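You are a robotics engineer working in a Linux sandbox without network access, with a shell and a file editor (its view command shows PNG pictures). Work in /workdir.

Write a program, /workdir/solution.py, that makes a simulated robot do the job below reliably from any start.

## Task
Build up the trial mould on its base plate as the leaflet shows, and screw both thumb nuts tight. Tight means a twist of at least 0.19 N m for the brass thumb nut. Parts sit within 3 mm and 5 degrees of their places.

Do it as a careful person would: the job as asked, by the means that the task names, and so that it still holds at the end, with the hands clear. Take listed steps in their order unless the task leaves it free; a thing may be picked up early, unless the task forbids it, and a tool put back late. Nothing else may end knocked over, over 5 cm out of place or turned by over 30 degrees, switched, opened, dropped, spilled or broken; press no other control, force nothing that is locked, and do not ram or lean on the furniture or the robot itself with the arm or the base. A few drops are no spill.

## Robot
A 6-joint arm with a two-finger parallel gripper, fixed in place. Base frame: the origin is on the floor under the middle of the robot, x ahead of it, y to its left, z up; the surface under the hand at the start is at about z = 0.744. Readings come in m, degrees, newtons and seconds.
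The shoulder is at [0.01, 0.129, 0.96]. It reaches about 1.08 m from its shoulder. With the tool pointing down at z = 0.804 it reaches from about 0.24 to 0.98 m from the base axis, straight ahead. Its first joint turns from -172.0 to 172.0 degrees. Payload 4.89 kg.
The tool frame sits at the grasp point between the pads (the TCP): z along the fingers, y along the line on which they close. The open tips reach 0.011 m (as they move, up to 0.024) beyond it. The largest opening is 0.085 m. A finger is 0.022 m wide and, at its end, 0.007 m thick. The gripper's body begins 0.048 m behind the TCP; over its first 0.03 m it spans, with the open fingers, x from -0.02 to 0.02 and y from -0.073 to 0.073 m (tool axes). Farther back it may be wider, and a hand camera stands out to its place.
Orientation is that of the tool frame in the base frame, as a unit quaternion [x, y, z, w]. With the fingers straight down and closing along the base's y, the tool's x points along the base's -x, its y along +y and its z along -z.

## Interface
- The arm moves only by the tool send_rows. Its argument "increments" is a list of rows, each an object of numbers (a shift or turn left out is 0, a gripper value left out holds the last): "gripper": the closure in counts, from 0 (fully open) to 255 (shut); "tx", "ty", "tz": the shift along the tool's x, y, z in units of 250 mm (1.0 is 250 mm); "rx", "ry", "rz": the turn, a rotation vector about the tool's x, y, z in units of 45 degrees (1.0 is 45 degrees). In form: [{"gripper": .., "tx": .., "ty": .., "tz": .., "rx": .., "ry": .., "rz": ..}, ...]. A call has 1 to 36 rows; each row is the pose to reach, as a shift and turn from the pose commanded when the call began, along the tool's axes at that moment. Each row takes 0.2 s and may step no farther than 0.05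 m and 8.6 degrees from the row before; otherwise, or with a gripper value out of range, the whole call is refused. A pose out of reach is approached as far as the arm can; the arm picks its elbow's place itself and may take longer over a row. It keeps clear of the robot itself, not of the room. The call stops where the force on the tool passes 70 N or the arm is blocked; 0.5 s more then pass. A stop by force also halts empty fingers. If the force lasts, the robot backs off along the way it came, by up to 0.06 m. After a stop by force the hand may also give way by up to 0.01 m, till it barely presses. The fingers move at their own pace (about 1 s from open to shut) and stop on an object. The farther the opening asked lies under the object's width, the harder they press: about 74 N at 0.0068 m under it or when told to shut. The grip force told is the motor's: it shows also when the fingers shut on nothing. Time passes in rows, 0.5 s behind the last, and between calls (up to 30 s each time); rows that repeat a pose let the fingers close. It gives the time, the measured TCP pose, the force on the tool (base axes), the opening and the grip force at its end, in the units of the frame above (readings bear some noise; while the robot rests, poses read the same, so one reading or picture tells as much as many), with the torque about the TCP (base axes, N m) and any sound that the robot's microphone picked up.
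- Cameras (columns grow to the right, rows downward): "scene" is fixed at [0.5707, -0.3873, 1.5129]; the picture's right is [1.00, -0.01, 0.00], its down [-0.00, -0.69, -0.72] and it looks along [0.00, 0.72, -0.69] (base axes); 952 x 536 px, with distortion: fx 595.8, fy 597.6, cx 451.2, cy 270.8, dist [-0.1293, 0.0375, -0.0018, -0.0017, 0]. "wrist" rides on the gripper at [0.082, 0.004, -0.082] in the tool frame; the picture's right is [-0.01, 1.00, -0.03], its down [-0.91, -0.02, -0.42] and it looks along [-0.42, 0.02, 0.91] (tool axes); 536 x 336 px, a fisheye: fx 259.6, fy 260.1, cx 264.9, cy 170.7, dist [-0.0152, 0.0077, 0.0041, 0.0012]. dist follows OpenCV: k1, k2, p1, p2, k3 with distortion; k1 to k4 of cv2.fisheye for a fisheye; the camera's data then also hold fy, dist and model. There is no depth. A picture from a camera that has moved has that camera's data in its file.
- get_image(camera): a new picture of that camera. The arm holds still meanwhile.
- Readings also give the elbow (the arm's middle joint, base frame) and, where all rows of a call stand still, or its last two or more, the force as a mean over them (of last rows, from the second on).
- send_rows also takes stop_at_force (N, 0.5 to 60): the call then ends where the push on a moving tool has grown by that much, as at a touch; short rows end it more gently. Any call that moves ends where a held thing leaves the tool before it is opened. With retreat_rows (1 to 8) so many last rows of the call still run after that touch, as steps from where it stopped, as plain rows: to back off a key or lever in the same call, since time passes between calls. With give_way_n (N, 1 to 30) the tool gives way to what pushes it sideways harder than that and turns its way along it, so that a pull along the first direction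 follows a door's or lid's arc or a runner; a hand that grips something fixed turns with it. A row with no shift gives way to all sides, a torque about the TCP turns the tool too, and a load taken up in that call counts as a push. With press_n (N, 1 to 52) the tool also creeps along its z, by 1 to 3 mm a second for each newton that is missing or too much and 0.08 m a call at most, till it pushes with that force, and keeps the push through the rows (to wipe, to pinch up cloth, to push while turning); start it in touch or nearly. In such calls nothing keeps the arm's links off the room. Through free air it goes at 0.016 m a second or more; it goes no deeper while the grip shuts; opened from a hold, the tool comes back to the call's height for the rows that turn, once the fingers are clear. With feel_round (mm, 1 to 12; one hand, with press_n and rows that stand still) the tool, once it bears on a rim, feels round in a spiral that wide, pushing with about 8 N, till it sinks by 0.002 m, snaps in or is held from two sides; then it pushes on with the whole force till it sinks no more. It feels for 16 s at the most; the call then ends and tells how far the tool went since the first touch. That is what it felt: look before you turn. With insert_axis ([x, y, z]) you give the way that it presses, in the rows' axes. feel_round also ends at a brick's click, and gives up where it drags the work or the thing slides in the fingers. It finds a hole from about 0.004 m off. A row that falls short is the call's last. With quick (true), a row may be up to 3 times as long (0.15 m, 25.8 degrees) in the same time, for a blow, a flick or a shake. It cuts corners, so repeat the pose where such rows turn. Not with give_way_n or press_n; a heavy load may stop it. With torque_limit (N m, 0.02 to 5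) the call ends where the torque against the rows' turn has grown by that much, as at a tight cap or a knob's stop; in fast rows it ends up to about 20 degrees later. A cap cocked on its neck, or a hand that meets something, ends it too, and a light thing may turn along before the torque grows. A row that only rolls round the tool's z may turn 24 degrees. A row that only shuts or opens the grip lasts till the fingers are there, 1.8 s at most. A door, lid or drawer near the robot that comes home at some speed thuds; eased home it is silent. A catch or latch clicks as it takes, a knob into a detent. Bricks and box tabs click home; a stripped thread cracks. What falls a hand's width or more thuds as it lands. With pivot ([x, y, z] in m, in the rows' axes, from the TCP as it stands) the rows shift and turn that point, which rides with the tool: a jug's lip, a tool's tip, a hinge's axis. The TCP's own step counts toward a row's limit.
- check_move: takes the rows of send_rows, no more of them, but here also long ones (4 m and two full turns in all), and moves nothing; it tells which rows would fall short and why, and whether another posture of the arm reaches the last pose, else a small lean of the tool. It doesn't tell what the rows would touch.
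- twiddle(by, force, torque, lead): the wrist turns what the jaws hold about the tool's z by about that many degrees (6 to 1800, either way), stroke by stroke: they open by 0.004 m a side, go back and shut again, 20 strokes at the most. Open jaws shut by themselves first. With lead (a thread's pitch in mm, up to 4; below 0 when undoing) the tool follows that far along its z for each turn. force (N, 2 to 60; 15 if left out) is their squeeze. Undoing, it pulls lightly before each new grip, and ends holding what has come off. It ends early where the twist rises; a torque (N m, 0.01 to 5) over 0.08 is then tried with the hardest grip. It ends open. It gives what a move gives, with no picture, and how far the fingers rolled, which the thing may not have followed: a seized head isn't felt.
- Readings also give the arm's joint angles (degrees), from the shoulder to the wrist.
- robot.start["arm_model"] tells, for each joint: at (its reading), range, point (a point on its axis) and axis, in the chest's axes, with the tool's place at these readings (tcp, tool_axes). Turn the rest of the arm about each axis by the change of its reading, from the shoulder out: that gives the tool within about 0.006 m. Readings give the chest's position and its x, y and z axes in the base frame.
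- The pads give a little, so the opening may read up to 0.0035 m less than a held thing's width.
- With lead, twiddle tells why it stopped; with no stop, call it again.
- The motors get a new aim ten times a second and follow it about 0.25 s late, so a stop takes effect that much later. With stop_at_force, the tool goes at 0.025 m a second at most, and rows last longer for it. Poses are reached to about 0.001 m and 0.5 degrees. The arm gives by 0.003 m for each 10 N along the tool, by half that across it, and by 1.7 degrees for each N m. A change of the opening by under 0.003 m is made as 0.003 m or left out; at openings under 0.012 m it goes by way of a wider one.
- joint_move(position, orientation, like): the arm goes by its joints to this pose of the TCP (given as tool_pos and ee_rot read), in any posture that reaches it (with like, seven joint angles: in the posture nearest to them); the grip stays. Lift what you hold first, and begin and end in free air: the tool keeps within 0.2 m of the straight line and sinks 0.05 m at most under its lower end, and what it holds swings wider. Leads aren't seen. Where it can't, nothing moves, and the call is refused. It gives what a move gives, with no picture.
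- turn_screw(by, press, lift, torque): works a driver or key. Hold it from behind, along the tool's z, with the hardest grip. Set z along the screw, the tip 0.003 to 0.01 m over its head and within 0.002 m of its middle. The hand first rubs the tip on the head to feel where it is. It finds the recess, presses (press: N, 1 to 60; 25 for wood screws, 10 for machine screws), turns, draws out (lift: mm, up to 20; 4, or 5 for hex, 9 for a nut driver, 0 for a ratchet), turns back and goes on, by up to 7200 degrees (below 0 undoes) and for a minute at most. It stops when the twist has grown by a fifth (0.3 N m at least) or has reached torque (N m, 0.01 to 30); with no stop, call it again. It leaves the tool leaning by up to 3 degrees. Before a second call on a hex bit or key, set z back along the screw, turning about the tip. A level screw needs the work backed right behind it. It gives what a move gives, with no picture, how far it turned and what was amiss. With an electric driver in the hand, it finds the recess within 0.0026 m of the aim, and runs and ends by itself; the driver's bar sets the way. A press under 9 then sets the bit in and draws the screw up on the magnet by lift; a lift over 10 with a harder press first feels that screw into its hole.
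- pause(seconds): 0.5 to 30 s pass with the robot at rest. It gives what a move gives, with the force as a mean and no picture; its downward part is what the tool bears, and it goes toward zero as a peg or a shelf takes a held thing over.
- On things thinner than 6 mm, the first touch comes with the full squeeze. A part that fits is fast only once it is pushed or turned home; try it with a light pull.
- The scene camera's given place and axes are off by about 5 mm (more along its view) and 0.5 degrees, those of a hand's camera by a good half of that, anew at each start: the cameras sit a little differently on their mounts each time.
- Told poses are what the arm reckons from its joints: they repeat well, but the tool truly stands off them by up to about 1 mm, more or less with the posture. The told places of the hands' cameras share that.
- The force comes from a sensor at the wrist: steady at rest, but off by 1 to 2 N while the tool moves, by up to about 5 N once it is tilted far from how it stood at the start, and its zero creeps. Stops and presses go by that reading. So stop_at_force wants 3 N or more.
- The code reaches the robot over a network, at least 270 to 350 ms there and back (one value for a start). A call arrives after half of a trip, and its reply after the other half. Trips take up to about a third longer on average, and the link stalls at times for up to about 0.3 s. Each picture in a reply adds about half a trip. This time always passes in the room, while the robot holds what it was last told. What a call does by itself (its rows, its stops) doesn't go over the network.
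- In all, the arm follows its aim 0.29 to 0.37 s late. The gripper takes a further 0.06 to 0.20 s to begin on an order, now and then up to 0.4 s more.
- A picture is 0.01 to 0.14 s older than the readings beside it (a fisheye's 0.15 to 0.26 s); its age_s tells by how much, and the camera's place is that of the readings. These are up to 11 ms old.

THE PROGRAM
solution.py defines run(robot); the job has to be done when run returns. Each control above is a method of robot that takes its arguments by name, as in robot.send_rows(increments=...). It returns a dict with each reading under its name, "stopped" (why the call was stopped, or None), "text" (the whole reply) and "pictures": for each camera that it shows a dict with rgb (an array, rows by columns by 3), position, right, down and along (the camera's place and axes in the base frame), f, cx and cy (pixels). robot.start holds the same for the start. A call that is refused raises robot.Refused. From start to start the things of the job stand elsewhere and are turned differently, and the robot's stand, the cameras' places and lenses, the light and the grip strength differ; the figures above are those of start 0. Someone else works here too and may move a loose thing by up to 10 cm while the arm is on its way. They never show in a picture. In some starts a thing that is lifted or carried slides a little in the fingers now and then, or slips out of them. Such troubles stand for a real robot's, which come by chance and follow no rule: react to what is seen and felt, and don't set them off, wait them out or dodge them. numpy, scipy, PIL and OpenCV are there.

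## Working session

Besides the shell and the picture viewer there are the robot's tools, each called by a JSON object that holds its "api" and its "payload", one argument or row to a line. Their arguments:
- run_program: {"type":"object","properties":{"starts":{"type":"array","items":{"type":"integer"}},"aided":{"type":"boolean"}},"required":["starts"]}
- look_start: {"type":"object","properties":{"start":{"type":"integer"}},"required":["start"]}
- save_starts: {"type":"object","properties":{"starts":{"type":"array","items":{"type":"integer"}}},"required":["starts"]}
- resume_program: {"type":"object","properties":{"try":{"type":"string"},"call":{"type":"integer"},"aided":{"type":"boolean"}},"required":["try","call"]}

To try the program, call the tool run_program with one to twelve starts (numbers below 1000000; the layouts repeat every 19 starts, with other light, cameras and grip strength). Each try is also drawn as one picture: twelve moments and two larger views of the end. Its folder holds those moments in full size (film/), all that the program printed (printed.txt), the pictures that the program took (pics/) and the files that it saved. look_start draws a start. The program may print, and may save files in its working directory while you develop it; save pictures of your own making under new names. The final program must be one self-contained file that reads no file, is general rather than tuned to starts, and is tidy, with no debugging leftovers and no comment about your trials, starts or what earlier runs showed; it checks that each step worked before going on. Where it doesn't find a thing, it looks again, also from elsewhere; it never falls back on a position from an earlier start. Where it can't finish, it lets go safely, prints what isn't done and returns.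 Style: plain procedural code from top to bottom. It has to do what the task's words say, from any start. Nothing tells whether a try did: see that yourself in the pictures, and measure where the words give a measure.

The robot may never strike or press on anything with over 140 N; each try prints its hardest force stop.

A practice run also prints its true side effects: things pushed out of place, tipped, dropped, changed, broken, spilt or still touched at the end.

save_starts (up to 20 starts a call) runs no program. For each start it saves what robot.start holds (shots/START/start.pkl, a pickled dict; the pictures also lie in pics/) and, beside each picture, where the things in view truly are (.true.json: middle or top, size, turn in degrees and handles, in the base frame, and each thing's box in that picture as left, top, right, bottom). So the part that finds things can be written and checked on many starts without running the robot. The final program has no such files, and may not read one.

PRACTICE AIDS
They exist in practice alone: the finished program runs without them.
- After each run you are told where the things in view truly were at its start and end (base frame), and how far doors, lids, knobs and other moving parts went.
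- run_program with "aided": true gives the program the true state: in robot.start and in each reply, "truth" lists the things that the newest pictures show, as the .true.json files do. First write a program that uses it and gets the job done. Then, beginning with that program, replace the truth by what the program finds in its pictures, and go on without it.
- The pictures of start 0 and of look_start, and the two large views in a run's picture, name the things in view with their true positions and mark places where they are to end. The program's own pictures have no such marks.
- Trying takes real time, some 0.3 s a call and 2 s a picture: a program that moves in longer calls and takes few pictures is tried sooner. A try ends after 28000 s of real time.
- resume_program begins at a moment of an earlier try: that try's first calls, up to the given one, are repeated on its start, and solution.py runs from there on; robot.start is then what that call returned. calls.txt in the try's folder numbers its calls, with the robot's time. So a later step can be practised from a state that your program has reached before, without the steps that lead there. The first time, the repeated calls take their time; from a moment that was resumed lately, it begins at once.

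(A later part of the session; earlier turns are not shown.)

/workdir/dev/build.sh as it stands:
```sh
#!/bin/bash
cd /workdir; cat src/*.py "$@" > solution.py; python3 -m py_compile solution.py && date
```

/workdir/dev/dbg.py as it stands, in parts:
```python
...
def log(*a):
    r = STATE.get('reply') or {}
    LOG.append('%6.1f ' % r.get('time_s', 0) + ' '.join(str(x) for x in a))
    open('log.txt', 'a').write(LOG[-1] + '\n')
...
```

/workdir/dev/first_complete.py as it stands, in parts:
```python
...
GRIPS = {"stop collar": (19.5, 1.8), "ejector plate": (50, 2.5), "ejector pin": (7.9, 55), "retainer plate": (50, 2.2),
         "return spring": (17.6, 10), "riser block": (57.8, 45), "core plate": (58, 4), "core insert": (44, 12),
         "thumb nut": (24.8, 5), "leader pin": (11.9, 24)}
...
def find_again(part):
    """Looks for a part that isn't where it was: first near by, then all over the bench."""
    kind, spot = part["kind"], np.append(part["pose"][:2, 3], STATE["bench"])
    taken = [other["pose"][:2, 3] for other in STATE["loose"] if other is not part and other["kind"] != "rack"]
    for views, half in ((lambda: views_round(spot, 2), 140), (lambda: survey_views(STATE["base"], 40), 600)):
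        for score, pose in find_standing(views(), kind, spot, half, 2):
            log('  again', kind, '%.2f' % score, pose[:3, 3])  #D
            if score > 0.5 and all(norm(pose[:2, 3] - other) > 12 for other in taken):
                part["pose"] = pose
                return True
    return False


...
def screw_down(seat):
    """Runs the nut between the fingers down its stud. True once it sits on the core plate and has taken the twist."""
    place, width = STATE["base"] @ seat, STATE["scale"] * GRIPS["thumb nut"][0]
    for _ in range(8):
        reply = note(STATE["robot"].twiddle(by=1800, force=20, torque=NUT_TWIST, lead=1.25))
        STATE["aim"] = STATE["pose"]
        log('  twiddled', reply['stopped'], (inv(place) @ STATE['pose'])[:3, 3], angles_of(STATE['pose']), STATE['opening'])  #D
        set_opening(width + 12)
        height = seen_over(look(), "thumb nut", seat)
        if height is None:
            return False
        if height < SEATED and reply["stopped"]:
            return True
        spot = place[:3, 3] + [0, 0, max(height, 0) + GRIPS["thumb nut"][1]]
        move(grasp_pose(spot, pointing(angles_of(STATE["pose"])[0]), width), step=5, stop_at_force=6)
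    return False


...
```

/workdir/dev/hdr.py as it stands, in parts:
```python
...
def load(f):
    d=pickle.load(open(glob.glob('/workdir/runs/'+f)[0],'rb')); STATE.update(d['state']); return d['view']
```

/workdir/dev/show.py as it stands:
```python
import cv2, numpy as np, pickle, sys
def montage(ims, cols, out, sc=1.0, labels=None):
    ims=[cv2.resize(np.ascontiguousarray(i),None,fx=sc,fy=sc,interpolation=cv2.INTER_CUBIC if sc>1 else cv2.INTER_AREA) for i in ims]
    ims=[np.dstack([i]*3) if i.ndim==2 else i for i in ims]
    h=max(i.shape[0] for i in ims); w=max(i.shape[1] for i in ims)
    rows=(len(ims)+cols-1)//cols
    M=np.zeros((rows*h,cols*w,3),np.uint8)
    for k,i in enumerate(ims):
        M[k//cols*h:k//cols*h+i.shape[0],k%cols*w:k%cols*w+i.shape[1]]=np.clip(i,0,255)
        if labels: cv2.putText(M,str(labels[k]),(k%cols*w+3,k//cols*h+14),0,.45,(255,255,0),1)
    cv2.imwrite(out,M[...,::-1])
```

View /workdir/runs/019_start0/film.png

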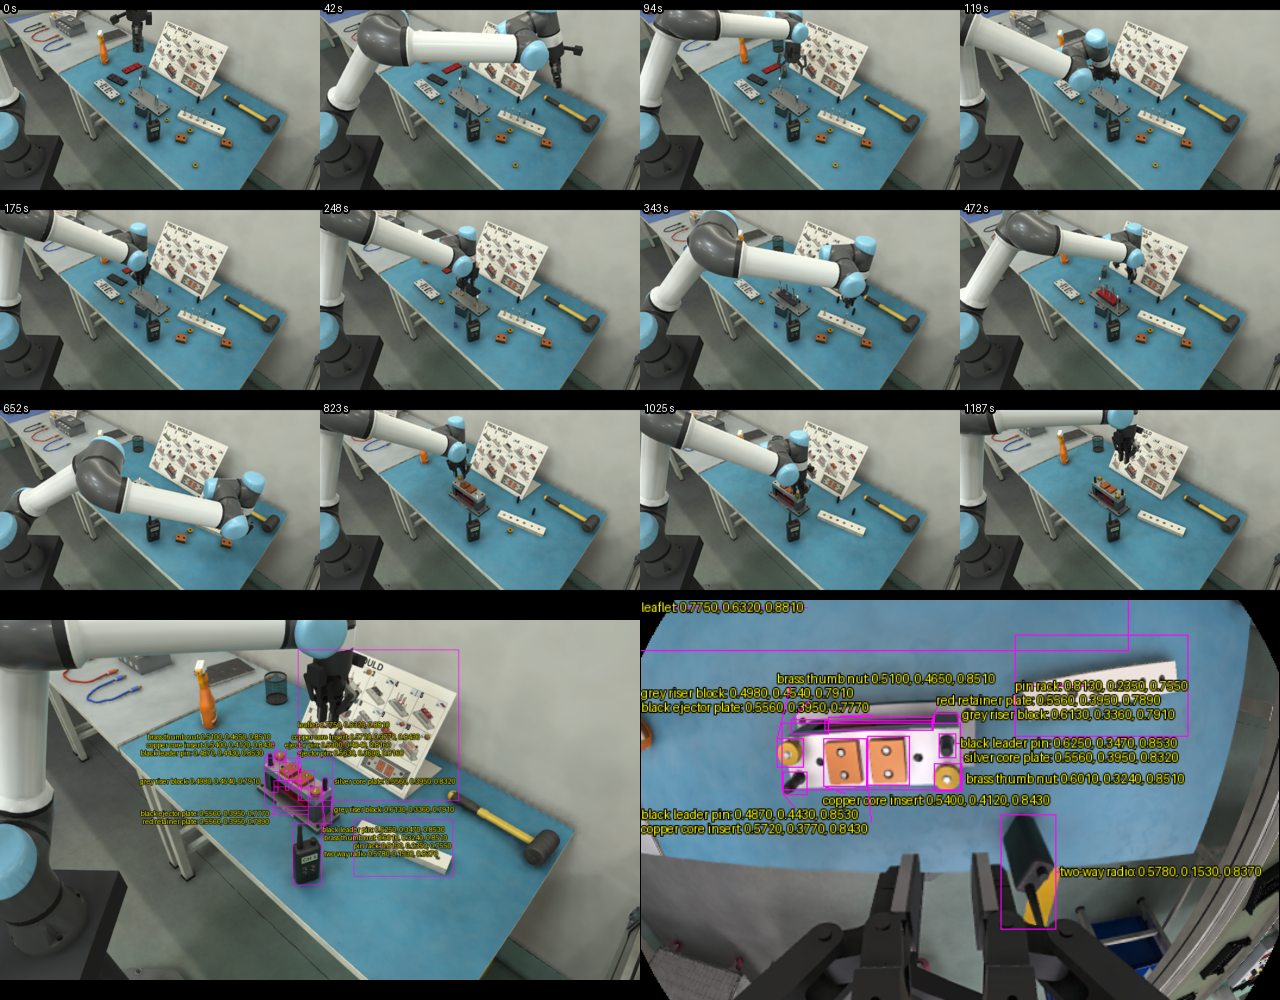

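```bash
cd /workdir && sed -i 's/"riser block": (57.8, 45)/"riser block": (57.8, 37)/' src/a_head.py && sed -i 's/lambda: views_round(spot, 2), 140/lambda: views_round(spot, 4), 140/' src/g_pick.py && sed -i 's/if height < SEATED and reply\["stopped"\]:/if height < SEATED and "torque asked" in str(reply["stopped"]):/' src/h_fit.py && cat > dev/S <<'EOF'
#!/usr/bin/env python3
# S [run prefix]: anomalies of the runs of the last batch
import sys,glob,re,time
print(time.ctime())
pre=sys.argv[1] if len(sys.argv)>1 else sorted(glob.glob('/workdir/runs/*'))[-1].split('/')[-1][:3]
for d in sorted(glob.glob('/workdir/runs/%s*'%pre)):
    try: L=open(d+'/log.txt').read().splitlines()
    except OSError: print(d,'no log'); continue
    n=int(d.split('start')[-1]); st=[l for l in L if ' state ' in l]
    print('==',d.split('/')[-1],'layout',n%19,st[-1] if st else '')
    pick=None
    for l in L:
        t=l[7:].strip(); show=False
        if t.startswith('pick'): pick=l; continue
        if t.startswith('survey'): show='parts 20' not in t or float(t.split()[1])<.6
        elif t.startswith('sight'): show=float(t.split()[-1])<.5
        elif t.startswith('seen over'): show=float(t.split()[2])<.5 or abs(float(t.strip(' ]').split()[-1]))>1.8
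        elif t.startswith('twiddled'): show=not re.search('None|torque asked',t)
        elif t.startswith('SAYS'): show=not re.search('fingers rolled|first touch',t)
        elif t.startswith('STOP'): show=not re.search('left the tool|sank and bears',t)
        else: show=not re.match('settle|held|base|mend|in tool|state|lowered|rough|thing|pushed',t)
        if show:
            if pick: print(pick); pick=None
            print(re.sub(r'  +',' ',l)[:230])
EOF
chmod +x dev/S; dev/build.sh dev/dbg.py
```

```text
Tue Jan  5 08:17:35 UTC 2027
```

{"api": "run_program", "payload": {
  "starts": [96,97,98,99,100,101]
}}

```text
start 96: the program ran to its end; ended at 1481 s after 499 calls; force stops 0; side effects: none; picture: runs/020_start96/film.png
truly, at the start (base frame, m): black ejector plate middle [0.366, 0.722, 0.738], turned -18.0 degrees; red retainer plate middle [0.34, 0.526, 0.737], turned -44.0 degrees; silver core plate middle [0.636, 0.658, 0.742], turned 135.0 degrees; ejector pin middle [0.79, 0.372, 0.78], turned 68.0 degrees; ejector pin middle [0.811, 0.345, 0.78], turned -146.0 degrees; ejector pin middle [0.832, 0.318, 0.78], turned -81.0 degrees; ejector pin middle [0.853, 0.291, 0.78], turned 174.0 degrees; brass stop collar middle [0.762, 0.082, 0.737], turned 178.0 degrees; blue return spring middle [0.553, 0.261, 0.745], turned -78.0 degrees; grey riser block middle [0.503, 0.643, 0.761], turned 140.0 degrees; copper core insert middle [0.741, 0.511, 0.742], turned -20.0 degrees; black leader pin middle [0.525, 0.388, 0.756], turned -73.0 degrees; brass stop collar middle [0.635, 0.147, 0.737], turned -160.0 degrees; blue return spring middle [0.648, 0.273, 0.745], turned 122.0 degrees; grey riser block middle [0.473, 0.571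, 0.761], turned 96.0 degrees; copper core insert middle [0.79, 0.173, 0.742], turned 76.0 degrees
truly, at the end (base frame, m): black ejector plate middle [0.588, 0.48, 0.764], turned -46.0 degrees; red retainer plate middle [0.588, 0.481, 0.775], turned -45.0 degrees; silver core plate middle [0.588, 0.481, 0.817], turned 135.0 degrees; grey riser block middle [0.531, 0.538, 0.778], turned -45.0 degrees; copper core insert middle [0.604, 0.464, 0.828], turned -46.0 degrees; black leader pin middle [0.656, 0.434, 0.838], turned -178.0 degrees; grey riser block middle [0.645, 0.423, 0.778], turned 135.0 degrees; copper core insert middle [0.572, 0.497, 0.828], turned -46.0 degrees; black leader pin middle [0.52, 0.527, 0.838], turned 38.0 degrees; brass thumb nut middle [0.543, 0.549, 0.836], turned 89.0 degrees; brass thumb nut middle [0.633, 0.412, 0.836], turned -21.0 degrees; pin rack middle [0.844, 0.303, 0.742], turned -52.0 degrees; leaflet middle [0.798, 0.74, 0.875], turned -48.0 degrees

start 97: the program ran to its end; ended at 495 s after 242 calls; force stops 0; side effects: none; picture: runs/020_start97/film.png
truly, at the start (base frame, m): black ejector plate middle [0.411, 0.757, 0.755], turned 130.0 degrees; red retainer plate middle [0.541, 0.612, 0.754], turned 131.0 degrees; silver core plate middle [0.226, 0.679, 0.759], turned -52.0 degrees; ejector pin middle [0.691, 0.383, 0.796], turned -27.0 degrees; ejector pin middle [0.718, 0.362, 0.796], turned -14.0 degrees; ejector pin middle [0.744, 0.341, 0.796], turned 49.0 degrees; ejector pin middle [0.77, 0.32, 0.796], turned -136.0 degrees; brass stop collar middle [0.73, 0.468, 0.754], turned 95.0 degrees; blue return spring middle [0.617, 0.518, 0.762], turned -13.0 degrees;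 grey riser block middle [0.594, 0.314, 0.778], turned 114.0 degrees; copper core insert middle [0.524, 0.218, 0.759], turned 28.0 degrees; black leader pin middle [0.657, 0.18, 0.773], turned -65.0 degrees; brass stop collar middle [0.698, 0.483, 0.754], turned -142.0 degrees; blue return spring middle [0.716, 0.288, 0.762], turned -179.0 degrees; grey riser block middle [0.353, 0.507, 0.778], turned -110.0 degrees; copper core insert middle [0.386, 0.4, 0.759], turned 35.0 degrees
truly, at the end (base frame, m): black ejector plate middle [0.532, 0.475, 0.781], turned 132.0 degrees; red retainer plate middle [0.433, 0.433, 0.766], turned 117.0 degrees; silver core plate middle [0.226, 0.679, 0.759], turned -52.0 degrees; ejector pin middle [0.419, 0.451, 0.778], turned 165.0 degrees; ejector pin middle [0.489, 0.381, 0.754], turned 30.0 degrees; ejector pin middle [0.49, 0.4, 0.754], turned -152.0 degrees; ejector pin middle [0.447, 0.463, 0.778], turned -75.0 degrees; blue return spring middle [0.617, 0.518, 0.762], turned -13.0 degrees; grey riser block middle [0.594, 0.314, 0.778], turned 114.0 degrees; copper core insert middle [0.524, 0.218, 0.759], turned 28.0 degrees; black leader pin middle [0.657, 0.18, 0.773], turned -65.0 degrees; blue return spring middle [0.716, 0.288, 0.762], turned -179.0 degrees; grey riser block middle [0.353, 0.507, 0.778], turned -110.0 degrees; copper core insert middle [0.386, 0.4, 0.759], turned 35.0 degrees; black leader pin middle [0.936, 0.272, 0.773], turned -174.0 degrees; brass thumb nut middle [0.594, 0.132, 0.757], turned 52.0 degrees
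Not done: retainer plate

start 98: the program ran to its end; ended at 1031 s after 402 calls; force stops 0; side effects: none; picture: runs/020_start98/film.png
truly, at the start (base frame, m): black ejector plate middle [0.705, 0.653, 0.752], turned 161.0 degrees; red retainer plate middle [0.401, 0.563, 0.751], turned -114.0 degrees; silver core plate middle [0.325, 0.721, 0.756], turned 42.0 degrees; ejector pin middle [0.772, 0.471, 0.797], turned -148.0 degrees; ejector pin middle [0.801, 0.448, 0.797], turned 0.0 degrees; ejector pin middle [0.83, 0.426, 0.797], turned -34.0 degrees; ejector pin middle [0.859, 0.403, 0.797], turned 141.0 degrees; brass stop collar middle [0.714, 0.436, 0.751], turned 55.0 degrees; blue return spring middle [0.783, 0.141, 0.759], turned 139.0 degrees; grey riser block middle [0.518, 0.379, 0.777], turned -56.0 degrees; copper core insert middle [0.665, 0.242, 0.757], turned -10.0 degrees; black leader pin middle [0.819, 0.573, 0.771], turned -79.0 degrees; brass stop collar middle [0.84, 0.185, 0.751], turned 34.0 degrees; blue return spring middle [0.735, 0.344, 0.759], turned 53.0 degrees; grey riser block middle [0.551, 0.291, 0.777], turned -77.0 degrees; copper core insert middle [0.599, 0.383, 0.757], turned -46.0 degrees
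truly, at the end (base frame, m): black ejector plate middle [0.614, 0.542, 0.78], turned 133.0 degrees; red retainer plate middle [0.394, 0.601, 0.751], turned 140.0 degrees; silver core plate middle [0.325, 0.721, 0.756], turned 42.0 degrees; ejector pin middle [0.624, 0.55, 0.791], turned -92.0 degrees; ejector pin middle [0.607, 0.569, 0.82], turned 81.0 degrees; ejector pin middle [0.641, 0.532, 0.82], turned -129.0 degrees; ejector pin middle [0.622, 0.515, 0.82], turned -139.0 degrees; blue return spring middle [0.783, 0.141, 0.759], turned 139.0 degrees; grey riser block middle [0.518, 0.379, 0.777], turned -56.0 degrees; copper core insert middle [0.665, 0.242, 0.757], turned -10.0 degrees; black leader pin middle [0.819, 0.573, 0.771], turned -79.0 degrees; blue return spring middle [0.735, 0.344, 0.759], turned 53.0 degrees; grey riser block middle [0.551, 0.291, 0.777], turned -77.0 degrees; copper core insert middle [0.599, 0.383, 0.757], turned -46.0 degrees; black leader pin middle [0.795, 0.252, 0.771], turned 52.0 degrees; brass thumb nut middle [0.903, 0.225, 0.754], turned 31.0 degrees
Not done: retainer plate

start 99: the program crashed; ended at 415 s after 194 calls; force stops 0; side effects: none; picture: runs/020_start99/film.png
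truly, at the start (base frame, m): black ejector plate middle [0.355, 0.563, 0.756], turned -1.0 degrees; red retainer plate middle [0.426, 0.691, 0.755], turned 157.0 degrees; silver core plate middle [0.487, 0.81, 0.76], turned 128.0 degrees; ejector pin middle [0.77, 0.382, 0.798], turned -65.0 degrees; ejector pin middle [0.802, 0.37, 0.798], turned -122.0 degrees; ejector pin middle [0.835, 0.359, 0.798], turned -10.0 degrees; ejector pin middle [0.867, 0.347, 0.798], turned -145.0 degrees; brass stop collar middle [0.583, 0.463, 0.755], turned 114.0 degrees; blue return spring middle [0.909, 0.437, 0.763], turned -129.0 degrees; grey riser block middle [0.527, 0.453, 0.78], turned -15.0 degrees; copper core insert middle [0.584, 0.384, 0.76], turned -45.0 degrees; black leader pin middle [0.709, 0.239, 0.774], turned 14.0 degrees; brass stop collar middle [0.731, 0.28, 0.755], turned -166.0 degrees; blue return spring middle [1.003, 0.49, 0.763], turned 107.0 degrees; grey riser block middle [0.606, 0.65, 0.78], turned -176.0 degrees; copper core insert middle [0.736, 0.562, 0.76], turned -175.0 degrees
truly, at the end (base frame, m): black ejector plate middle [0.597, 0.536, 0.782], turned -43.0 degrees; red retainer plate middle [0.426, 0.691, 0.755], turned 157.0 degrees; silver core plate middle [0.487, 0.81, 0.76], turned 128.0 degrees; ejector pin middle [0.587, 0.561, 0.82], turned -164.0 degrees; ejector pin middle [0.622, 0.529, 0.82], turned 145.0 degrees; ejector pin middle [0.572, 0.543, 0.82], turned 78.0 degrees; ejector pin middle [0.869, 0.35, 0.798], turned -146.0 degrees; brass stop collar middle [0.636, 0.501, 0.771], turned -152.0 degrees; blue return spring middle [0.909, 0.437, 0.763], turned -129.0 degrees; grey riser block middle [0.527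, 0.453, 0.78], turned -15.0 degrees; copper core insert middle [0.584, 0.384, 0.76], turned -45.0 degrees; black leader pin middle [0.709, 0.239, 0.774], turned 14.0 degrees; blue return spring middle [1.003, 0.49, 0.763], turned 107.0 degrees; grey riser block middle [0.606, 0.65, 0.78], turned -176.0 degrees; copper core insert middle [0.736, 0.562, 0.76], turned -175.0 degrees; black leader pin middle [0.629, 0.253, 0.774], turned -28.0 degrees
Traceback (most recent call last):
  File "solution.py", line 1429, in run
    if not fit_part(kind, frame(STATE["scale"] * np.array([x, y, height])), STATE["scale"] * entry):
           ~~~~~~~~^^^^^^^^^^^^^^^^^^^^^^^^^^^^^^^^^^^^^^^^^^^^^^^^^^^^^^^^^^^^^^^^^^^^^^^^^^^^^^^^
  File "solution.py", line 1413, in fit_part
    if not take(kind):
           ~~~~^^^^^^
  File "solution.py", line 1253, in take
    part["lost"] = not find_again(part)
                       ~~~~~~~~~~^^^^^^
  File "solution.py", line 1144, in find_again
    for score, pose in find_standing(views(), kind, spot, half, 2):
                       ~~~~~~~~~~~~~^^^^^^^^^^^^^^^^^^^^^^^^^^^^^^
  File "solution.py", line 539, in find_standing
    guesses = flat_top_guesses(views, kind, centre, half, STATE["bench"], count + 4)
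  File "solution.py", line 503, in flat_top_guesses
    directions, tint = plane_evidence(views, grid, pitch, COLOURS[kind])
                                                          ~~~~~~~^^^^^^
KeyError: 'ejector pin'

start 100: the program ran to its end; ended at 1278 s after 506 calls; force stops 0; side effects: none; picture: runs/020_start100/film.png
truly, at the start (base frame, m): black ejector plate middle [0.3, 0.564, 0.741], turned 54.0 degrees; red retainer plate middle [0.487, 0.701, 0.74], turned -84.0 degrees; silver core plate middle [0.157, 0.68, 0.745], turned 117.0 degrees; ejector pin middle [0.67, 0.409, 0.786], turned -51.0 degrees; ejector pin middle [0.692, 0.379, 0.786], turned -87.0 degrees; ejector pin middle [0.713, 0.349, 0.786], turned 10.0 degrees; ejector pin middle [0.734, 0.319, 0.786], turned 147.0 degrees; brass stop collar middle [0.836, 0.372, 0.74], turned 20.0 degrees; blue return spring middle [0.443, 0.308, 0.748], turned 144.0 degrees; grey riser block middle [0.368, 0.491, 0.766], turned -122.0 degrees; copper core insert middle [0.748, 0.149, 0.746], turned -75.0 degrees; black leader pin middle [0.823, 0.137, 0.76], turned 21.0 degrees; brass stop collar middle [0.359, 0.417, 0.74], turned -171.0 degrees; blue return spring middle [0.773, 0.472, 0.748], turned 76.0 degrees; grey riser block middle [0.609, 0.503, 0.766], turned -111.0 degrees; copper core insert middle [0.581, 0.275, 0.746], turned 5.0 degrees
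truly, at the end (base frame, m): black ejector plate middle [0.492, 0.502, 0.769], turned -47.0 degrees; red retainer plate middle [0.493, 0.502, 0.781], turned -47.0 degrees; silver core plate middle [0.493, 0.502, 0.826], turned 134.0 degrees; ejector pin middle [0.519, 0.493, 0.809], turned 28.0 degrees; ejector pin middle [0.5, 0.475, 0.809], turned -9.0 degrees; ejector pin middle [0.466, 0.511, 0.809], turned 99.0 degrees; ejector pin middle [0.485, 0.529, 0.809], turned -125.0 degrees; grey riser block middle [0.433, 0.565, 0.783], turned 134.0 degrees; copper core insert middle [0.51, 0.484, 0.838], turned -46.0 degrees; black leader pin middle [0.823, 0.137, 0.76], turned 21.0 degrees; grey riser block middle [0.552, 0.439, 0.783], turned -46.0 degrees; copper core insert middle [0.476, 0.521, 0.838], turned -46.0 degrees; black leader pin middle [0.624, 0.379, 0.76], turned 102.0 degrees; brass thumb nut middle [0.445, 0.577, 0.846], turned 85.0 degrees; brass thumb nut middle [0.539, 0.428, 0.846], turned 63.0 degrees; pin rack middle [0.725, 0.332, 0.745], turned -55.0 degrees
Not done: thumb nut

start 101: the program ran to its end; ended at 543 s after 252 calls; force stops 0; side effects: none; picture: runs/020_start101/film.png
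truly, at the start (base frame, m): black ejector plate middle [0.455, 0.295, 0.749], turned -114.0 degrees; red retainer plate middle [0.331, 0.688, 0.748], turned -54.0 degrees; silver core plate middle [0.242, 0.504, 0.753], turned 121.0 degrees; ejector pin middle [0.717, 0.323, 0.79], turned 77.0 degrees; ejector pin middle [0.75, 0.321, 0.79], turned -87.0 degrees; ejector pin middle [0.784, 0.318, 0.79], turned -141.0 degrees; ejector pin middle [0.818, 0.316, 0.79], turned 59.0 degrees; brass stop collar middle [0.597, 0.221, 0.748], turned -39.0 degrees; blue return spring middle [0.886, 0.132, 0.756], turned 32.0 degrees; grey riser block middle [0.391, 0.562, 0.772], turned 64.0 degrees; copper core insert middle [0.669, 0.241, 0.753], turned -111.0 degrees; black leader pin middle [0.801, 0.077, 0.767], turned 16.0 degrees; brass stop collar middle [0.342, 0.37, 0.748], turned -105.0 degrees; blue return spring middle [0.567, 0.262, 0.756], turned 107.0 degrees; grey riser block middle [0.671, 0.421, 0.772], turned 125.0 degrees; copper core insert middle [0.586, 0.139, 0.753], turned 98.0 degrees
truly, at the end (base frame, m): black ejector plate middle [0.526, 0.424, 0.775], turned -43.0 degrees; red retainer plate middle [0.527, 0.424, 0.786], turned -43.0 degrees; silver core plate middle [0.242, 0.504, 0.753], turned 121.0 degrees; ejector pin middle [0.517, 0.448, 0.811], turned -10.0 degrees; ejector pin middle [0.551, 0.417, 0.811], turned -167.0 degrees; ejector pin middle [0.502, 0.431, 0.811], turned -54.0 degrees; ejector pin middle [0.535, 0.4, 0.811], turned 149.0 degrees; blue return spring middle [0.886, 0.132, 0.756], turned 32.0 degrees; grey riser block middle [0.391, 0.562, 0.772], turned 64.0 degrees; copper core insert middle [0.669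, 0.241, 0.753], turned -111.0 degrees; blue return spring middle [0.519, 0.18, 0.756], turned 107.0 degrees; grey riser block middle [0.671, 0.421, 0.772], turned 125.0 degrees; copper core insert middle [0.586, 0.139, 0.753], turned 98.0 degrees; black leader pin middle [0.682, 0.478, 0.767], turned 163.0 degrees; brass thumb nut middle [0.561, 0.187, 0.751], turned 23.0 degrees; brass thumb nut middle [0.778, 0.188, 0.751], turned -85.0 degrees
Not done: retainer plate
```

```bash
cd /workdir && dev/S
```

```text
Tue Jan  5 08:41:02 2027
== 020_start100 layout 5 1014.1 state 16
 136.2 pick stop collar [-70.   0.   0.] cost 0
 156.6 SAYS heard: thud
 156.6 DROPPED stop collar [389.63 457.95 136.25] 0.0
 185.2 again stop collar 0.87 [354.24 412.37 735.3 ]
 264.2 pick ejector plate [53.95  3.    0.  ] cost 56
 280.6 set down [331.72 682.42 735.3 ] [60. 3.03 0. ]
 286.5 down at [-0.2 -0.13 -0.57]
 358.1 pick ejector pin [-34.78   0.     0.  ] cost 0
 379.3 SLID
 602.5 pick riser block [-111.15    0.      0.  ] cost 1
 640.4 felt [0.24 0.13 5.28] [-0.2 -0.6 -3. ]
 649.3 pick core plate [-62.71   0.     0.  ] cost 1
 686.5 felt [0.27 0.57 0.45] [ 0.6 -0.8 -3.9]
 760.8 pick thumb nut [-30.   0.   0.] cost 0
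 776.1 DROPPED thumb nut [561.3 348.12 65.15] 0.0
 804.0 again thumb nut 0.71 [515.7 360.49 735.3 ]
 804.0 pick thumb nut [30.  0.  0.] cost 1
 899.6 seen over 0.61 [-0.02 0.02 5.53]
 967.5 seen over 0.63 [-0.04 0.06 2.24]
1014.1 pick thumb nut [30.  0.  0.] cost 1
1024.5 sight thumb nut [513.27 358.6 734.11] [ 0.24 0.28 -1.19] agree 0.31
1053.7 again thumb nut 0.72 [515.78 360.29 735.3 ]
1053.7 pick thumb nut [30.  0.  0.] cost 1
1067.8 sight thumb nut [513.07 358.82 734.07] [ 0.21 0.19 -1.23] agree 0.37
1071.8 DROPPED thumb nut [513.13 358.52 55.87] 0.0
1098.8 again thumb nut 0.71 [516.48 359.32 735.3 ]
1098.8 pick thumb nut [30.  0.  0.] cost 1
1113.1 sight thumb nut [513.23 357.87 734.14] [ 0.03 0.22 -1.17] agree 0.38
1132.7 felt [ 3.63 -0.22 7.78] [-0.3 -0.2 0.5]
1273.7 seen over 0.34 [ 0.05 -0.05 5.66]
1277.3 seen over 0.53 [-0.03 0.06 -4.33]
== 020_start101 layout 6  452.0 state 7
 251.5 pick ejector pin [-44.02   0.     0.  ] cost 0
 272.3 SLID
 298.9 felt [-1.02 -0.52 2.83] [ 0.8 -3.6 8.5]
 318.2 felt [ 0.87 -0.59 2.54] [-1.9 3.8 7.7]
 337.2 felt [0.15 0.12 2.16] [4.2 3.3 7.3]
 452.0 pick retainer plate [-54.45   0.     0.  ] cost 1
 472.4 DROPPED retainer plate [525.93 423.91 113.26] 33.099999999999994
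 500.7 again retainer plate 0.25 [566.05 410.34 743.2 ]
 500.7 again retainer plate 0.24 [575.77 400.95 743.2 ]
 500.7 again retainer plate 0.23 [499.39 471.74 743.2 ]
 500.7 again retainer plate 0.22 [538.28 435.2 743.2 ]
 500.7 again retainer plate 0.22 [558.89 416.57 743.2 ]
 500.7 again retainer plate 0.21 [476.03 447.71 743.2 ]
 542.2 again retainer plate 0.24 [514.66 415.85 743.2 ]
 542.2 again retainer plate 0.22 [514.11 454.2 743.2 ]
 542.2 again retainer plate 0.21 [557.05 414.8 743.2 ]
 542.2 again retainer plate 0.21 [532.82 438.34 743.2 ]
 542.2 again retainer plate 0.20 [496.53 468.98 743.2 ]
 542.2 again retainer plate 0.20 [546.27 423.64 743.2 ]
== 020_start96 layout 1 1478.8 state 19
 134.6 pick stop collar [-60.   0.   0.] cost 0
 149.1 sight stop collar [634.29 148.38 732.75] [ 0. -0.01 0.02] agree 0.05
 177.7 again stop collar 0.83 [760.93 83.73 732.72]
 177.7 again stop collar 0.81 [676.73 110.38 732.72]
 177.7 pick stop collar [-60.   0.   0.] cost 0
 200.3 SLID
 211.6 seen over 0.84 [ 0.08 -0.1 -2.14]
 213.4 pick stop collar [-60.   0.   0.] cost 0
 239.3 SLID
 291.9 pick ejector pin [-41.79   0.     0.  ] cost 0
 312.8 SLID
 335.9 felt [ 1.53 -0.69 2.55] [2.3 4.4 5. ]
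 355.0 felt [ 1.15 -2.63 2.02] [ 2.3 -0.4 4.5]
 362.5 pick ejector pin [-41.79   0.     0.  ] cost 0
 384.6 SLID
 406.0 felt [1.29 0.27 2.83] [3.1 3.8 5.3]
 425.1 felt [ 1.25 -1.64 2.91] [2.6 2.6 6.7]
 444.2 felt [ 1.06 -4.05 2.51] [2.3 1.7 7.4]
 455.6 SLID
 478.6 felt [ 0.33 -1.6 2.87] [-0.5 -0.5 7.6]
 497.7 felt [ 1.38 -2.73 2.57] [1.6 4.7 5.8]
 516.8 felt [ 0.89 -1.96 2.38] [-0.4 4.9 5.9]
 630.2 pick return spring [-50.   0.   0.] cost 0
 654.3 SLID
 673.0 pick return spring [-50.   0.   0.] cost 0
 699.9 SLID
 754.8 pick riser block [-84.11 -10.     0.  ] cost 13
 779.6 SLID
 797.5 felt [ 0.68 0.1 -0.44] [-0.1 0.5 0. ]
 806.2 pick core plate [-45.33   0.     0.  ] cost 75
 838.1 felt [-0.12 -0.21 0.38] [-0.7 -1.1 -2.4]
 846.8 pick core insert [-103.2    0.     0. ] cost 0
 873.1 SLID
 895.5 felt [-1.55 0.62 -1.18] [-1. -7.6 5.6]
 903.5 pick core insert [-20.14   0.     0.  ] cost 2
 925.8 SLID
 936.4 seen over 0.72 [-0.01 -0.02 -2.34]
 938.2 pick thumb nut [-30.   0.   0.] cost 0
1040.2 seen over 0.65 [-0.02 0.05 5.39]
1110.1 seen over 0.63 [-0.03 0.06 2.17]
1181.5 pick thumb nut [50.  0.  0.] cost 1
1279.8 seen over 0.73 [-0.05 0.03 5.33]
1349.5 seen over 0.69 [-0. 0.02 2.03]
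1409.2 pick leader pin [-30.   0.   0.] cost 0
1441.3 seen over 0.58 [-0.27 0.23 -2.2 ]
1443.1 pick leader pin [-30.   0.   0.] cost 0
1477.0 seen over 0.64 [-0.19 0.17 -2.18]
== 020_start97 layout 2  405.0 state 7
 248.9 pick ejector pin [-38.87   0.     0.  ] cost 0
 279.8 seen over 0.49 [ 0.35 -0.25 1.07]
 281.7 pick ejector pin [-38.87   0.     0.  ] cost 0
 303.9 SLID
 325.5 felt [-1.3 -0.85 2.42] [ 2.2 -4.4 8.3]
 365.9 pick ejector pin [-38.87   0.     0.  ] cost 0
 387.7 SLID
 405.0 pick retainer plate [-48.67   0.     0.  ] cost 0
 423.5 DROPPED retainer plate [532.92 474.1 113.16] 31.2
 452.3 again retainer plate 0.34 [433.42 433.47 749.8 ]
 452.3 again retainer plate 0.23 [453.11 393.83 749.8 ]
 452.3 again retainer plate 0.21 [438.61 422.06 749.8 ]
 452.3 again retainer plate 0.18 [447.72 403.92 749.8 ]
 452.3 again retainer plate 0.17 [413.53 473.11 749.8 ]
 452.3 again retainer plate 0.15 [417.98 433.3 749.8 ]
 494.6 again retainer plate 0.27 [434.15 433.09 749.8 ]
 494.6 again retainer plate 0.21 [454.86 405.7 749.8 ]
 494.6 again retainer plate 0.20 [455.98 395.46 749.8 ]
 494.6 again retainer plate 0.18 [443.05 416.94 749.8 ]
 494.6 again retainer plate 0.17 [425.38 459.63 749.8 ]
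 494.6 again retainer plate 0.14 [421.23 477.46 749.8 ]
== 020_start98 layout 3  443.8 state 7
 206.8 pick ejector plate [-18.89 -10.     0.  ] cost 48
 223.6 SAYS heard: thud
 223.6 DROPPED ejector plate [705.25 652.03 136.19] 13.299999999999999
 250.9 again ejector plate 0.70 [704.29 649.75 745.8 ]
 250.9 pick ejector plate [-20.03 -10.     0.  ] cost 42
 272.9 SLID
 287.4 pick ejector pin [-37.75   0.     0.  ] cost 0
 308.1 SLID
 319.8 pick ejector pin [-37.75   0.     0.  ] cost 0
 341.9 SLID
 365.0 felt [ 1.26 -0.67 2.45] [2.9 3.9 7.3]
 443.8 pick retainer plate [65.7  0.   0. ] cost 1
 462.2 DROPPED retainer plate [536.75 550.12 142.63] 21.2
 489.4 again retainer plate 0.85 [492.18 523.97 745.8 ]
 489.4 pick retainer plate [-34.4 -10.    0. ] cost 16
 534.1 felt [0.24 0.47 8.75] [-9.2 -0.9 5.6]
 540.7 felt [ 0.35 -0. 8.74] [-0.2 0.2 0.9]
 547.5 felt [-0.4 -0.3 8.64] [ 1.3 0.6 -1.7]
 584.3 felt [-0.13 0.09 8.34] [10.6 10.1 6.8]
 599.1 felt [-0.18 0.77 8.66] [ 0.9 -0.8 1.3]
 605.9 felt [ 0.82 -0.2 8.63] [-0.1 0.2 -1.5]
 610.1 set down [394.3 601.62 745.8 ] [-39.97 -10.02 -0.01]
 616.9 down at [ 0.01 -0.24 -0.92]
 620.1 pick retainer plate [-40.   0.   0.] cost 0
 653.1 felt [ 0.6 -0.63 9.05] [ 0.8 1.5 -2.2]
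 667.0 felt [-0.28 0.06 9.25] [ 1.2 0.6 -1.6]
 680.6 felt [-0.05 0.55 8.55] [ 0.3 -0.3 0.3]
 707.8 felt [-0.24 0.48 8.69] [-0.4 -0.1 0.6]
 714.5 felt [ 0.78 -0.37 8.89] [ 0.4 1.4 -2.3]
 725.2 felt [0.57 0.16 8.78] [ 0.1 -0.2 1.2]
 729.6 set down [394.3 601.62 745.8 ] [-40.04 -0.06 0. ]
 736.0 down at [ 0.4 -0.39 3.99]
 739.5 pick retainer plate [-40.   0.   0.] cost 0
 788.0 felt [ 0.8 -0.08 8.48] [ 3.8 12.4 4. ]
 807.1 felt [0.51 0.38 8.28] [-3.6 -4.2 4. ]
 813.7 felt [0.75 0.1 8.18] [0.1 0. 0.6]
 848.8 felt [ 0.06 -0.09 8.56] [13. 14.3 4.4]
 866.2 felt [0.49 0.72 8.36] [-0.4 -0.6 1.3]
 872.7 felt [ 0.62 -0.31 8.16] [ 1.5 0.7 -1.4]
 876.9 set down [394.3 601.62 745.8 ] [-39.97 -0.24 -0. ]
 883.7 down at [-0.41 0.59 -1.04]
 887.2 pick retainer plate [-40.   0.   0.] cost 0
 905.7 SLID
 933.1 felt [0.43 0.02 8.86] [ 3.6 -1.4 -0.4]
 941.4 felt [ 1.25 -0. 8.76] [ 0.2 -0.8 0.7]
 948.4 felt [0.47 0.16 8.36] [ 1.1 0.6 -1.8]
 985.2 felt [ 0.94 -0.52 8.77] [2.3 6.1 4.2]
 997.0 felt [ 0.9 -0.55 8.77] [ 0.1 1.6 -0.7]
1016.0 felt [-0.12 0.18 8.66] [11.7 15.9 -1.7]
1020.2 set down [394.3 601.62 745.8 ] [-39.86 -0.45 -0. ]
1027.2 down at [ 0.52 -0.07 -1.23]
== 020_start99 layout 4  382.4 state 6
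 250.5 pick ejector pin [-39.9   0.    0. ] cost 0
 271.9 SLID
 297.1 felt [-0.95 -0.68 2.07] [ 1.5 -3.1 9.5]
 303.2 seen over 0.68 [-0.31 0.24 2.13]
 337.7 pick ejector pin [-39.9   0.    0. ] cost 0
 343.6 sight ejector pin [837.62 362.96 761.92] [ 0.25 -0.39 0. ] agree 0.40
 349.2 sight ejector pin [838.44 362.07 761.87] [ 0.82 -0.88 -0.05] agree 0.37
 382.4 pick ejector pin [-49.9   0.    0. ] cost 0
 388.4 sight ejector pin [868.41 346.98 761.92] [1.42 0.48 0. ] agree 0.30
```

```bash
cd /workdir; grep -A8 "pick retainer" runs/020_start97/log.txt | cut -c1-200;  grep -A7 "pick retainer" runs/020_start101/log.txt | cut -c1-200; grep -E " 4(1|2|3)[0-9]\.[0-9] s" runs/020_start97/calls.txt; ls runs/020_start97 | grep -E "k03|k029"; dev/K 1.5 0 - runs/020_start97/k031* runs/020_start97/k032* runs/020_start101/k031* runs/020_start98/k037*
```

```text
 405.0 pick retainer plate [-48.67   0.     0.  ] cost 0
 411.2    mend [-0.67  0.    0.  ] [0. 0. 0.]
 411.2   sight retainer plate [540.46 612.09 749.8 ] [0.04 0.23 0.  ] agree 0.84
 416.5   sight retainer plate [540.75 611.76 749.07] [ 0.29 -0.33 -0.73] agree 0.84
 418.8   in tool [-0.85  0.34 24.13] width 49.1 of 49.4 [-0.1 -0.8  0.4]
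 423.5 DROPPED retainer plate [532.92 474.1  113.16] 31.2
 423.5    STOP stopped in row 11: the held thing left the tool; the commanded pose is now the measured one
 452.3   again retainer plate 0.34 [433.42 433.47 749.8 ]
 452.3   again retainer plate 0.23 [453.11 393.83 749.8 ]
 452.0 pick retainer plate [-54.45   0.     0.  ] cost 1
 458.3    mend [0.22 0.44 0.  ] [0. 0. 0.]
 458.3   sight retainer plate [330.42 687.65 743.2 ] [0.39 1.05 0.  ] agree 0.85
 463.5    mend [0.  0.3 0. ] [0. 0. 0.]
 463.5   sight retainer plate [330.6  687.4  742.66] [ 0.18 -0.25 -0.54] agree 0.78
 466.4   in tool [-0.71 -0.46 24.04] width 49.3 of 49.5 [-0.3 -0.6  0.5]
 472.4 DROPPED retainer plate [525.93 423.91 113.26] 33.099999999999994
 472.4    STOP stopped in row 16: the held thing left the tool; the commanded pose is now the measured one
196 411.2 s pause
197 411.6 s get_image
198 415.1 s send_rows
199 416.5 s pause
200 416.8 s get_image
201 418.8 s send_rows
202 420.6 s send_rows
203 423.5 s send_rows
204 424.9 s pause
205 425.2 s get_image
206 429.0 s send_rows
207 430.4 s pause
208 430.7 s get_image
209 434.9 s send_rows
210 436.3 s pause
211 436.6 s get_image
k029_sight_retainer_plate.pkl
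k030_sight_retainer_plate.pkl
k031_round.pkl
k032_round.pkl
k033_round.pkl
k034_round.pkl
```

View /workdir/v/a.png

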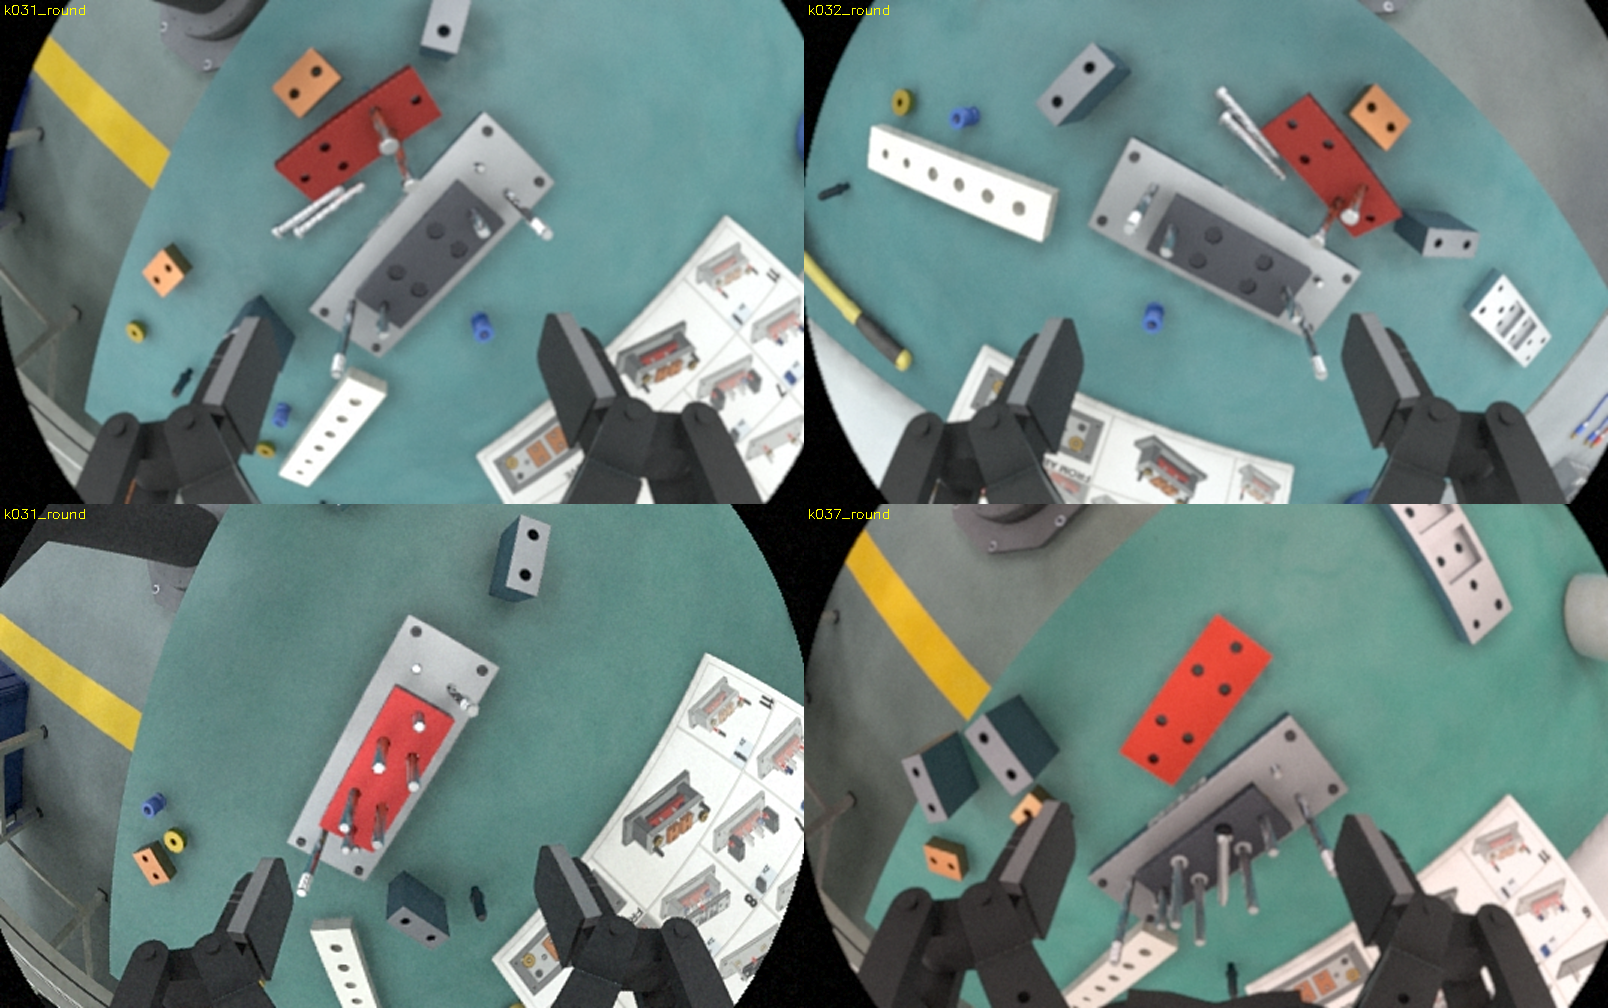

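```bash
cd /workdir && cat > dev/t11.py <<'EOF'
import glob,re,sys
for d in sorted(glob.glob('/workdir/runs/%s*'%sys.argv[1])):
    L=open(d+'/log.txt').read().splitlines(); out=[]
    for i,l in enumerate(L):
        t=l[7:].strip()
        if t.startswith('pick'): kind=t.split('[')[0][5:].strip()
        if t.startswith('in tool'): t0=float(l[:6])
        if t.startswith('DROPPED'): out.append('\n  %s DROP after %.1f'%(kind,float(l[:6])-t0))
        if t.startswith('held') and L[i-1][7:].strip().startswith('held'):
            n=[float(x) for x in re.findall(r'-?\d+\.?\d*',t)]; a0=float(L[i-1][7:].split()[1])
            low=[x for x in L[i:] if 'lowered' in x][:1]
            if 'SLID' in L[i+1]: out.append('\n  %s %.2f->%.2f x %.1f z %.1f ry %.1f | %s'%(kind,a0,n[0],n[1],n[3],n[5],low[0][17:].split(']')[0] if low else ''))
            else: out.append(' .')
    print(d[-8:],''.join(out))
EOF
python3 dev/t11.py 020
```

```text
start100 
  stop collar DROP after 3.7 . . . .
  ejector pin 0.58->0.63 x 0.2 z -1.0 ry -0.8 | [ 0.42 -0.02  1.81 . . . . . . . . . .
  thumb nut DROP after 2.6 .
  thumb nut DROP after 1.9 .
start101  . . .
  ejector pin 0.66->0.72 x 0.1 z -1.8 ry -1.2 | [0.16 0.21 2.92 . . .
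  retainer plate DROP after 6.0
_start96 
  stop collar 0.71->0.77 x -2.4 z 2.5 ry -3.0 | [ 1.51  0.07 -1.59
  stop collar 0.74->0.79 x -2.0 z 2.1 ry -2.8 | [-0.51 -0.1  -0.96 .
  ejector pin 0.50->0.54 x -0.5 z -2.3 ry -1.8 | [-0.22  0.07  2.7 
  ejector pin 0.56->0.60 x -0.3 z -2.4 ry -1.6 | [0.1  0.7  3.08
  ejector pin 0.41->0.59 x 4.7 z -1.0 ry 4.2 | [-0.05  0.53  8.18 . . .
  return spring 0.76->0.82 x -1.8 z 1.3 ry -1.1 | [-0.13 -0.12 -1.25
  return spring 0.79->0.84 x -1.5 z 0.9 ry -1.2 | [-0.27  0.61 -0.33 .
  riser block 0.72->0.78 x -1.2 z 0.5 ry -0.6 | [ 0.17  0.26 78.97 .
  core insert 0.83->0.88 x -0.9 z 1.2 ry -0.4 | [-0.03  0.46  7.03
  core insert 0.80->0.86 x -1.6 z 1.1 ry -1.0 | [ 0.2   0.1  -0.66 . . . .
_start97  . . . .
  ejector pin 0.55->0.61 x 1.0 z -2.7 ry -1.6 | [-0.33  0.72  3.02 .
  ejector pin 0.45->0.59 x 2.0 z 1.8 ry -0.4 | [-0.12  0.15 -0.79
  retainer plate DROP after 4.7
_start98  . .
  ejector plate DROP after 3.4
  ejector plate 0.26->0.73 x 0.7 z 4.5 ry 0.3 | [ 0.2   0.21 -0.74
  ejector pin 0.53->0.58 x -1.0 z 1.9 ry 0.0 | [ 0.37  0.51 -1.28
  ejector pin 0.57->0.62 x 0.4 z -1.8 ry -1.1 | [0.17 0.68 2.52 . .
  retainer plate DROP after 5.4 . . . . . .
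  retainer plate 0.70->0.74 x -0.5 z 0.4 ry 0.3 | [-0.1   0.21  8.98 .
_start99  . . .
  ejector pin 0.62->0.68 x 0.2 z -2.0 ry -1.2 | [-0.16  0.79  2.88 . .
```

```bash
cd /workdir
cd dev; python3 - <<'EOF'
from hdr import *
for d in sorted(glob.glob('/workdir/runs/020*')+glob.glob('/workdir/runs/019*')):
    S=pickle.load(open(d+'/state_0.pkl','rb')); f=S['camera_fix']
    L=open(d+'/log.txt').read().splitlines()
    low=[float(l.split(']')[0].split()[-1]) for l in L if 'lowered' in l][:3]
    dz=[float(l.split(']')[1].split()[-1]) for l in L if 'sight' in l][1:6:2]
    print(d[-8:],f[:3,3],np.degrees(Rotation.from_matrix(f[:3,:3]).as_rotvec()),'bench %.1f scale %.3f'%(S['bench'],S['scale']),S['base'][:2,3],low,dz,[l for l in L if 'survey' in l][0][:20])
EOF
cd ..; ls runs/020_start100 | grep nut; dev/K 3 1 190,110,340,290 runs/020_start96/k007* runs/020_start96/k021* runs/020_start97/k019* runs/020_start97/k027* runs/020_start99/k014* runs/020_start100/k08[01]* runs/020_start100/k09[2-5]*
```

```text
9_start0 [-1.34 -0.33 -4.69] [-0.36 -0.16 -0.1 ] bench 744.1 scale 1.033 [555.88 394.1 ] [0.37, 0.83, -0.25] [-0.39, -0.37, -1.14]  142.7 survey 0.76 s
start100 [ 0.13 -3.03  2.54] [ 0.03 -0.13 -0.16] bench 735.3 scale 1.082 [491.72 502.42] [0.75, 1.13, 0.02] [-0.26, -0.19, 0.27]  132.7 survey 0.76 s
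start101 [ 2.84 -0.33 -4.97] [-0.12  0.27 -0.04] bench 743.2 scale 0.990 [525.89 424.3 ] [0.93, 0.44, 0.2] [-0.07, -0.26, -0.84]  129.5 survey 0.75 s
_start96 [-0.3   0.85  1.74] [-0.17 -0.11  0.29] bench 732.7 scale 1.009 [586.86 481.33] [-1.59, -0.96, -1.0] [0.02, -0.28, -0.22]  131.2 survey 0.65 s
_start97 [-0.28 -2.54  2.1 ] [-0.16  0.24  0.28] bench 749.8 scale 0.989 [532.27 474.45] [0.69, 0.5, -0.36] [-0.16, -0.25, -1.26]  130.3 survey 0.67 s
_start98 [-1.21  1.47  5.06] [-0.28  0.19  0.3 ] bench 745.8 scale 1.086 [614.3  541.62] [0.55, 0.93, -0.74] [-0.27, 0.02, -1.39]  130.8 survey 0.69 s
_start99 [ 1.91  0.43 -1.35] [ 0.21  0.17 -0.43] bench 750.8 scale 1.010 [597.24 535.89] [0.77, 0.91, -0.4] [-0.35, -0.15, -1.44]  133.0 survey 0.73 s
k069_sight_thumb_nut.pkl
k070_sight_thumb_nut.pkl
k075_sight_thumb_nut.pkl
k076_sight_thumb_nut.pkl
k077_hover_thumb_nut.pkl
k078_check_thumb_nut.pkl
k079_check_thumb_nut.pkl
k080_check_thumb_nut.pkl
k081_check_thumb_nut.pkl
k082_sight_thumb_nut.pkl
k083_sight_thumb_nut.pkl
k088_sight_thumb_nut.pkl
k089_sight_thumb_nut.pkl
k094_sight_thumb_nut.pkl
k095_sight_thumb_nut.pkl
k096_hover_thumb_nut.pkl
k097_check_thumb_nut.pkl
k098_check_thumb_nut.pkl
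k099_check_thumb_nut.pkl
```

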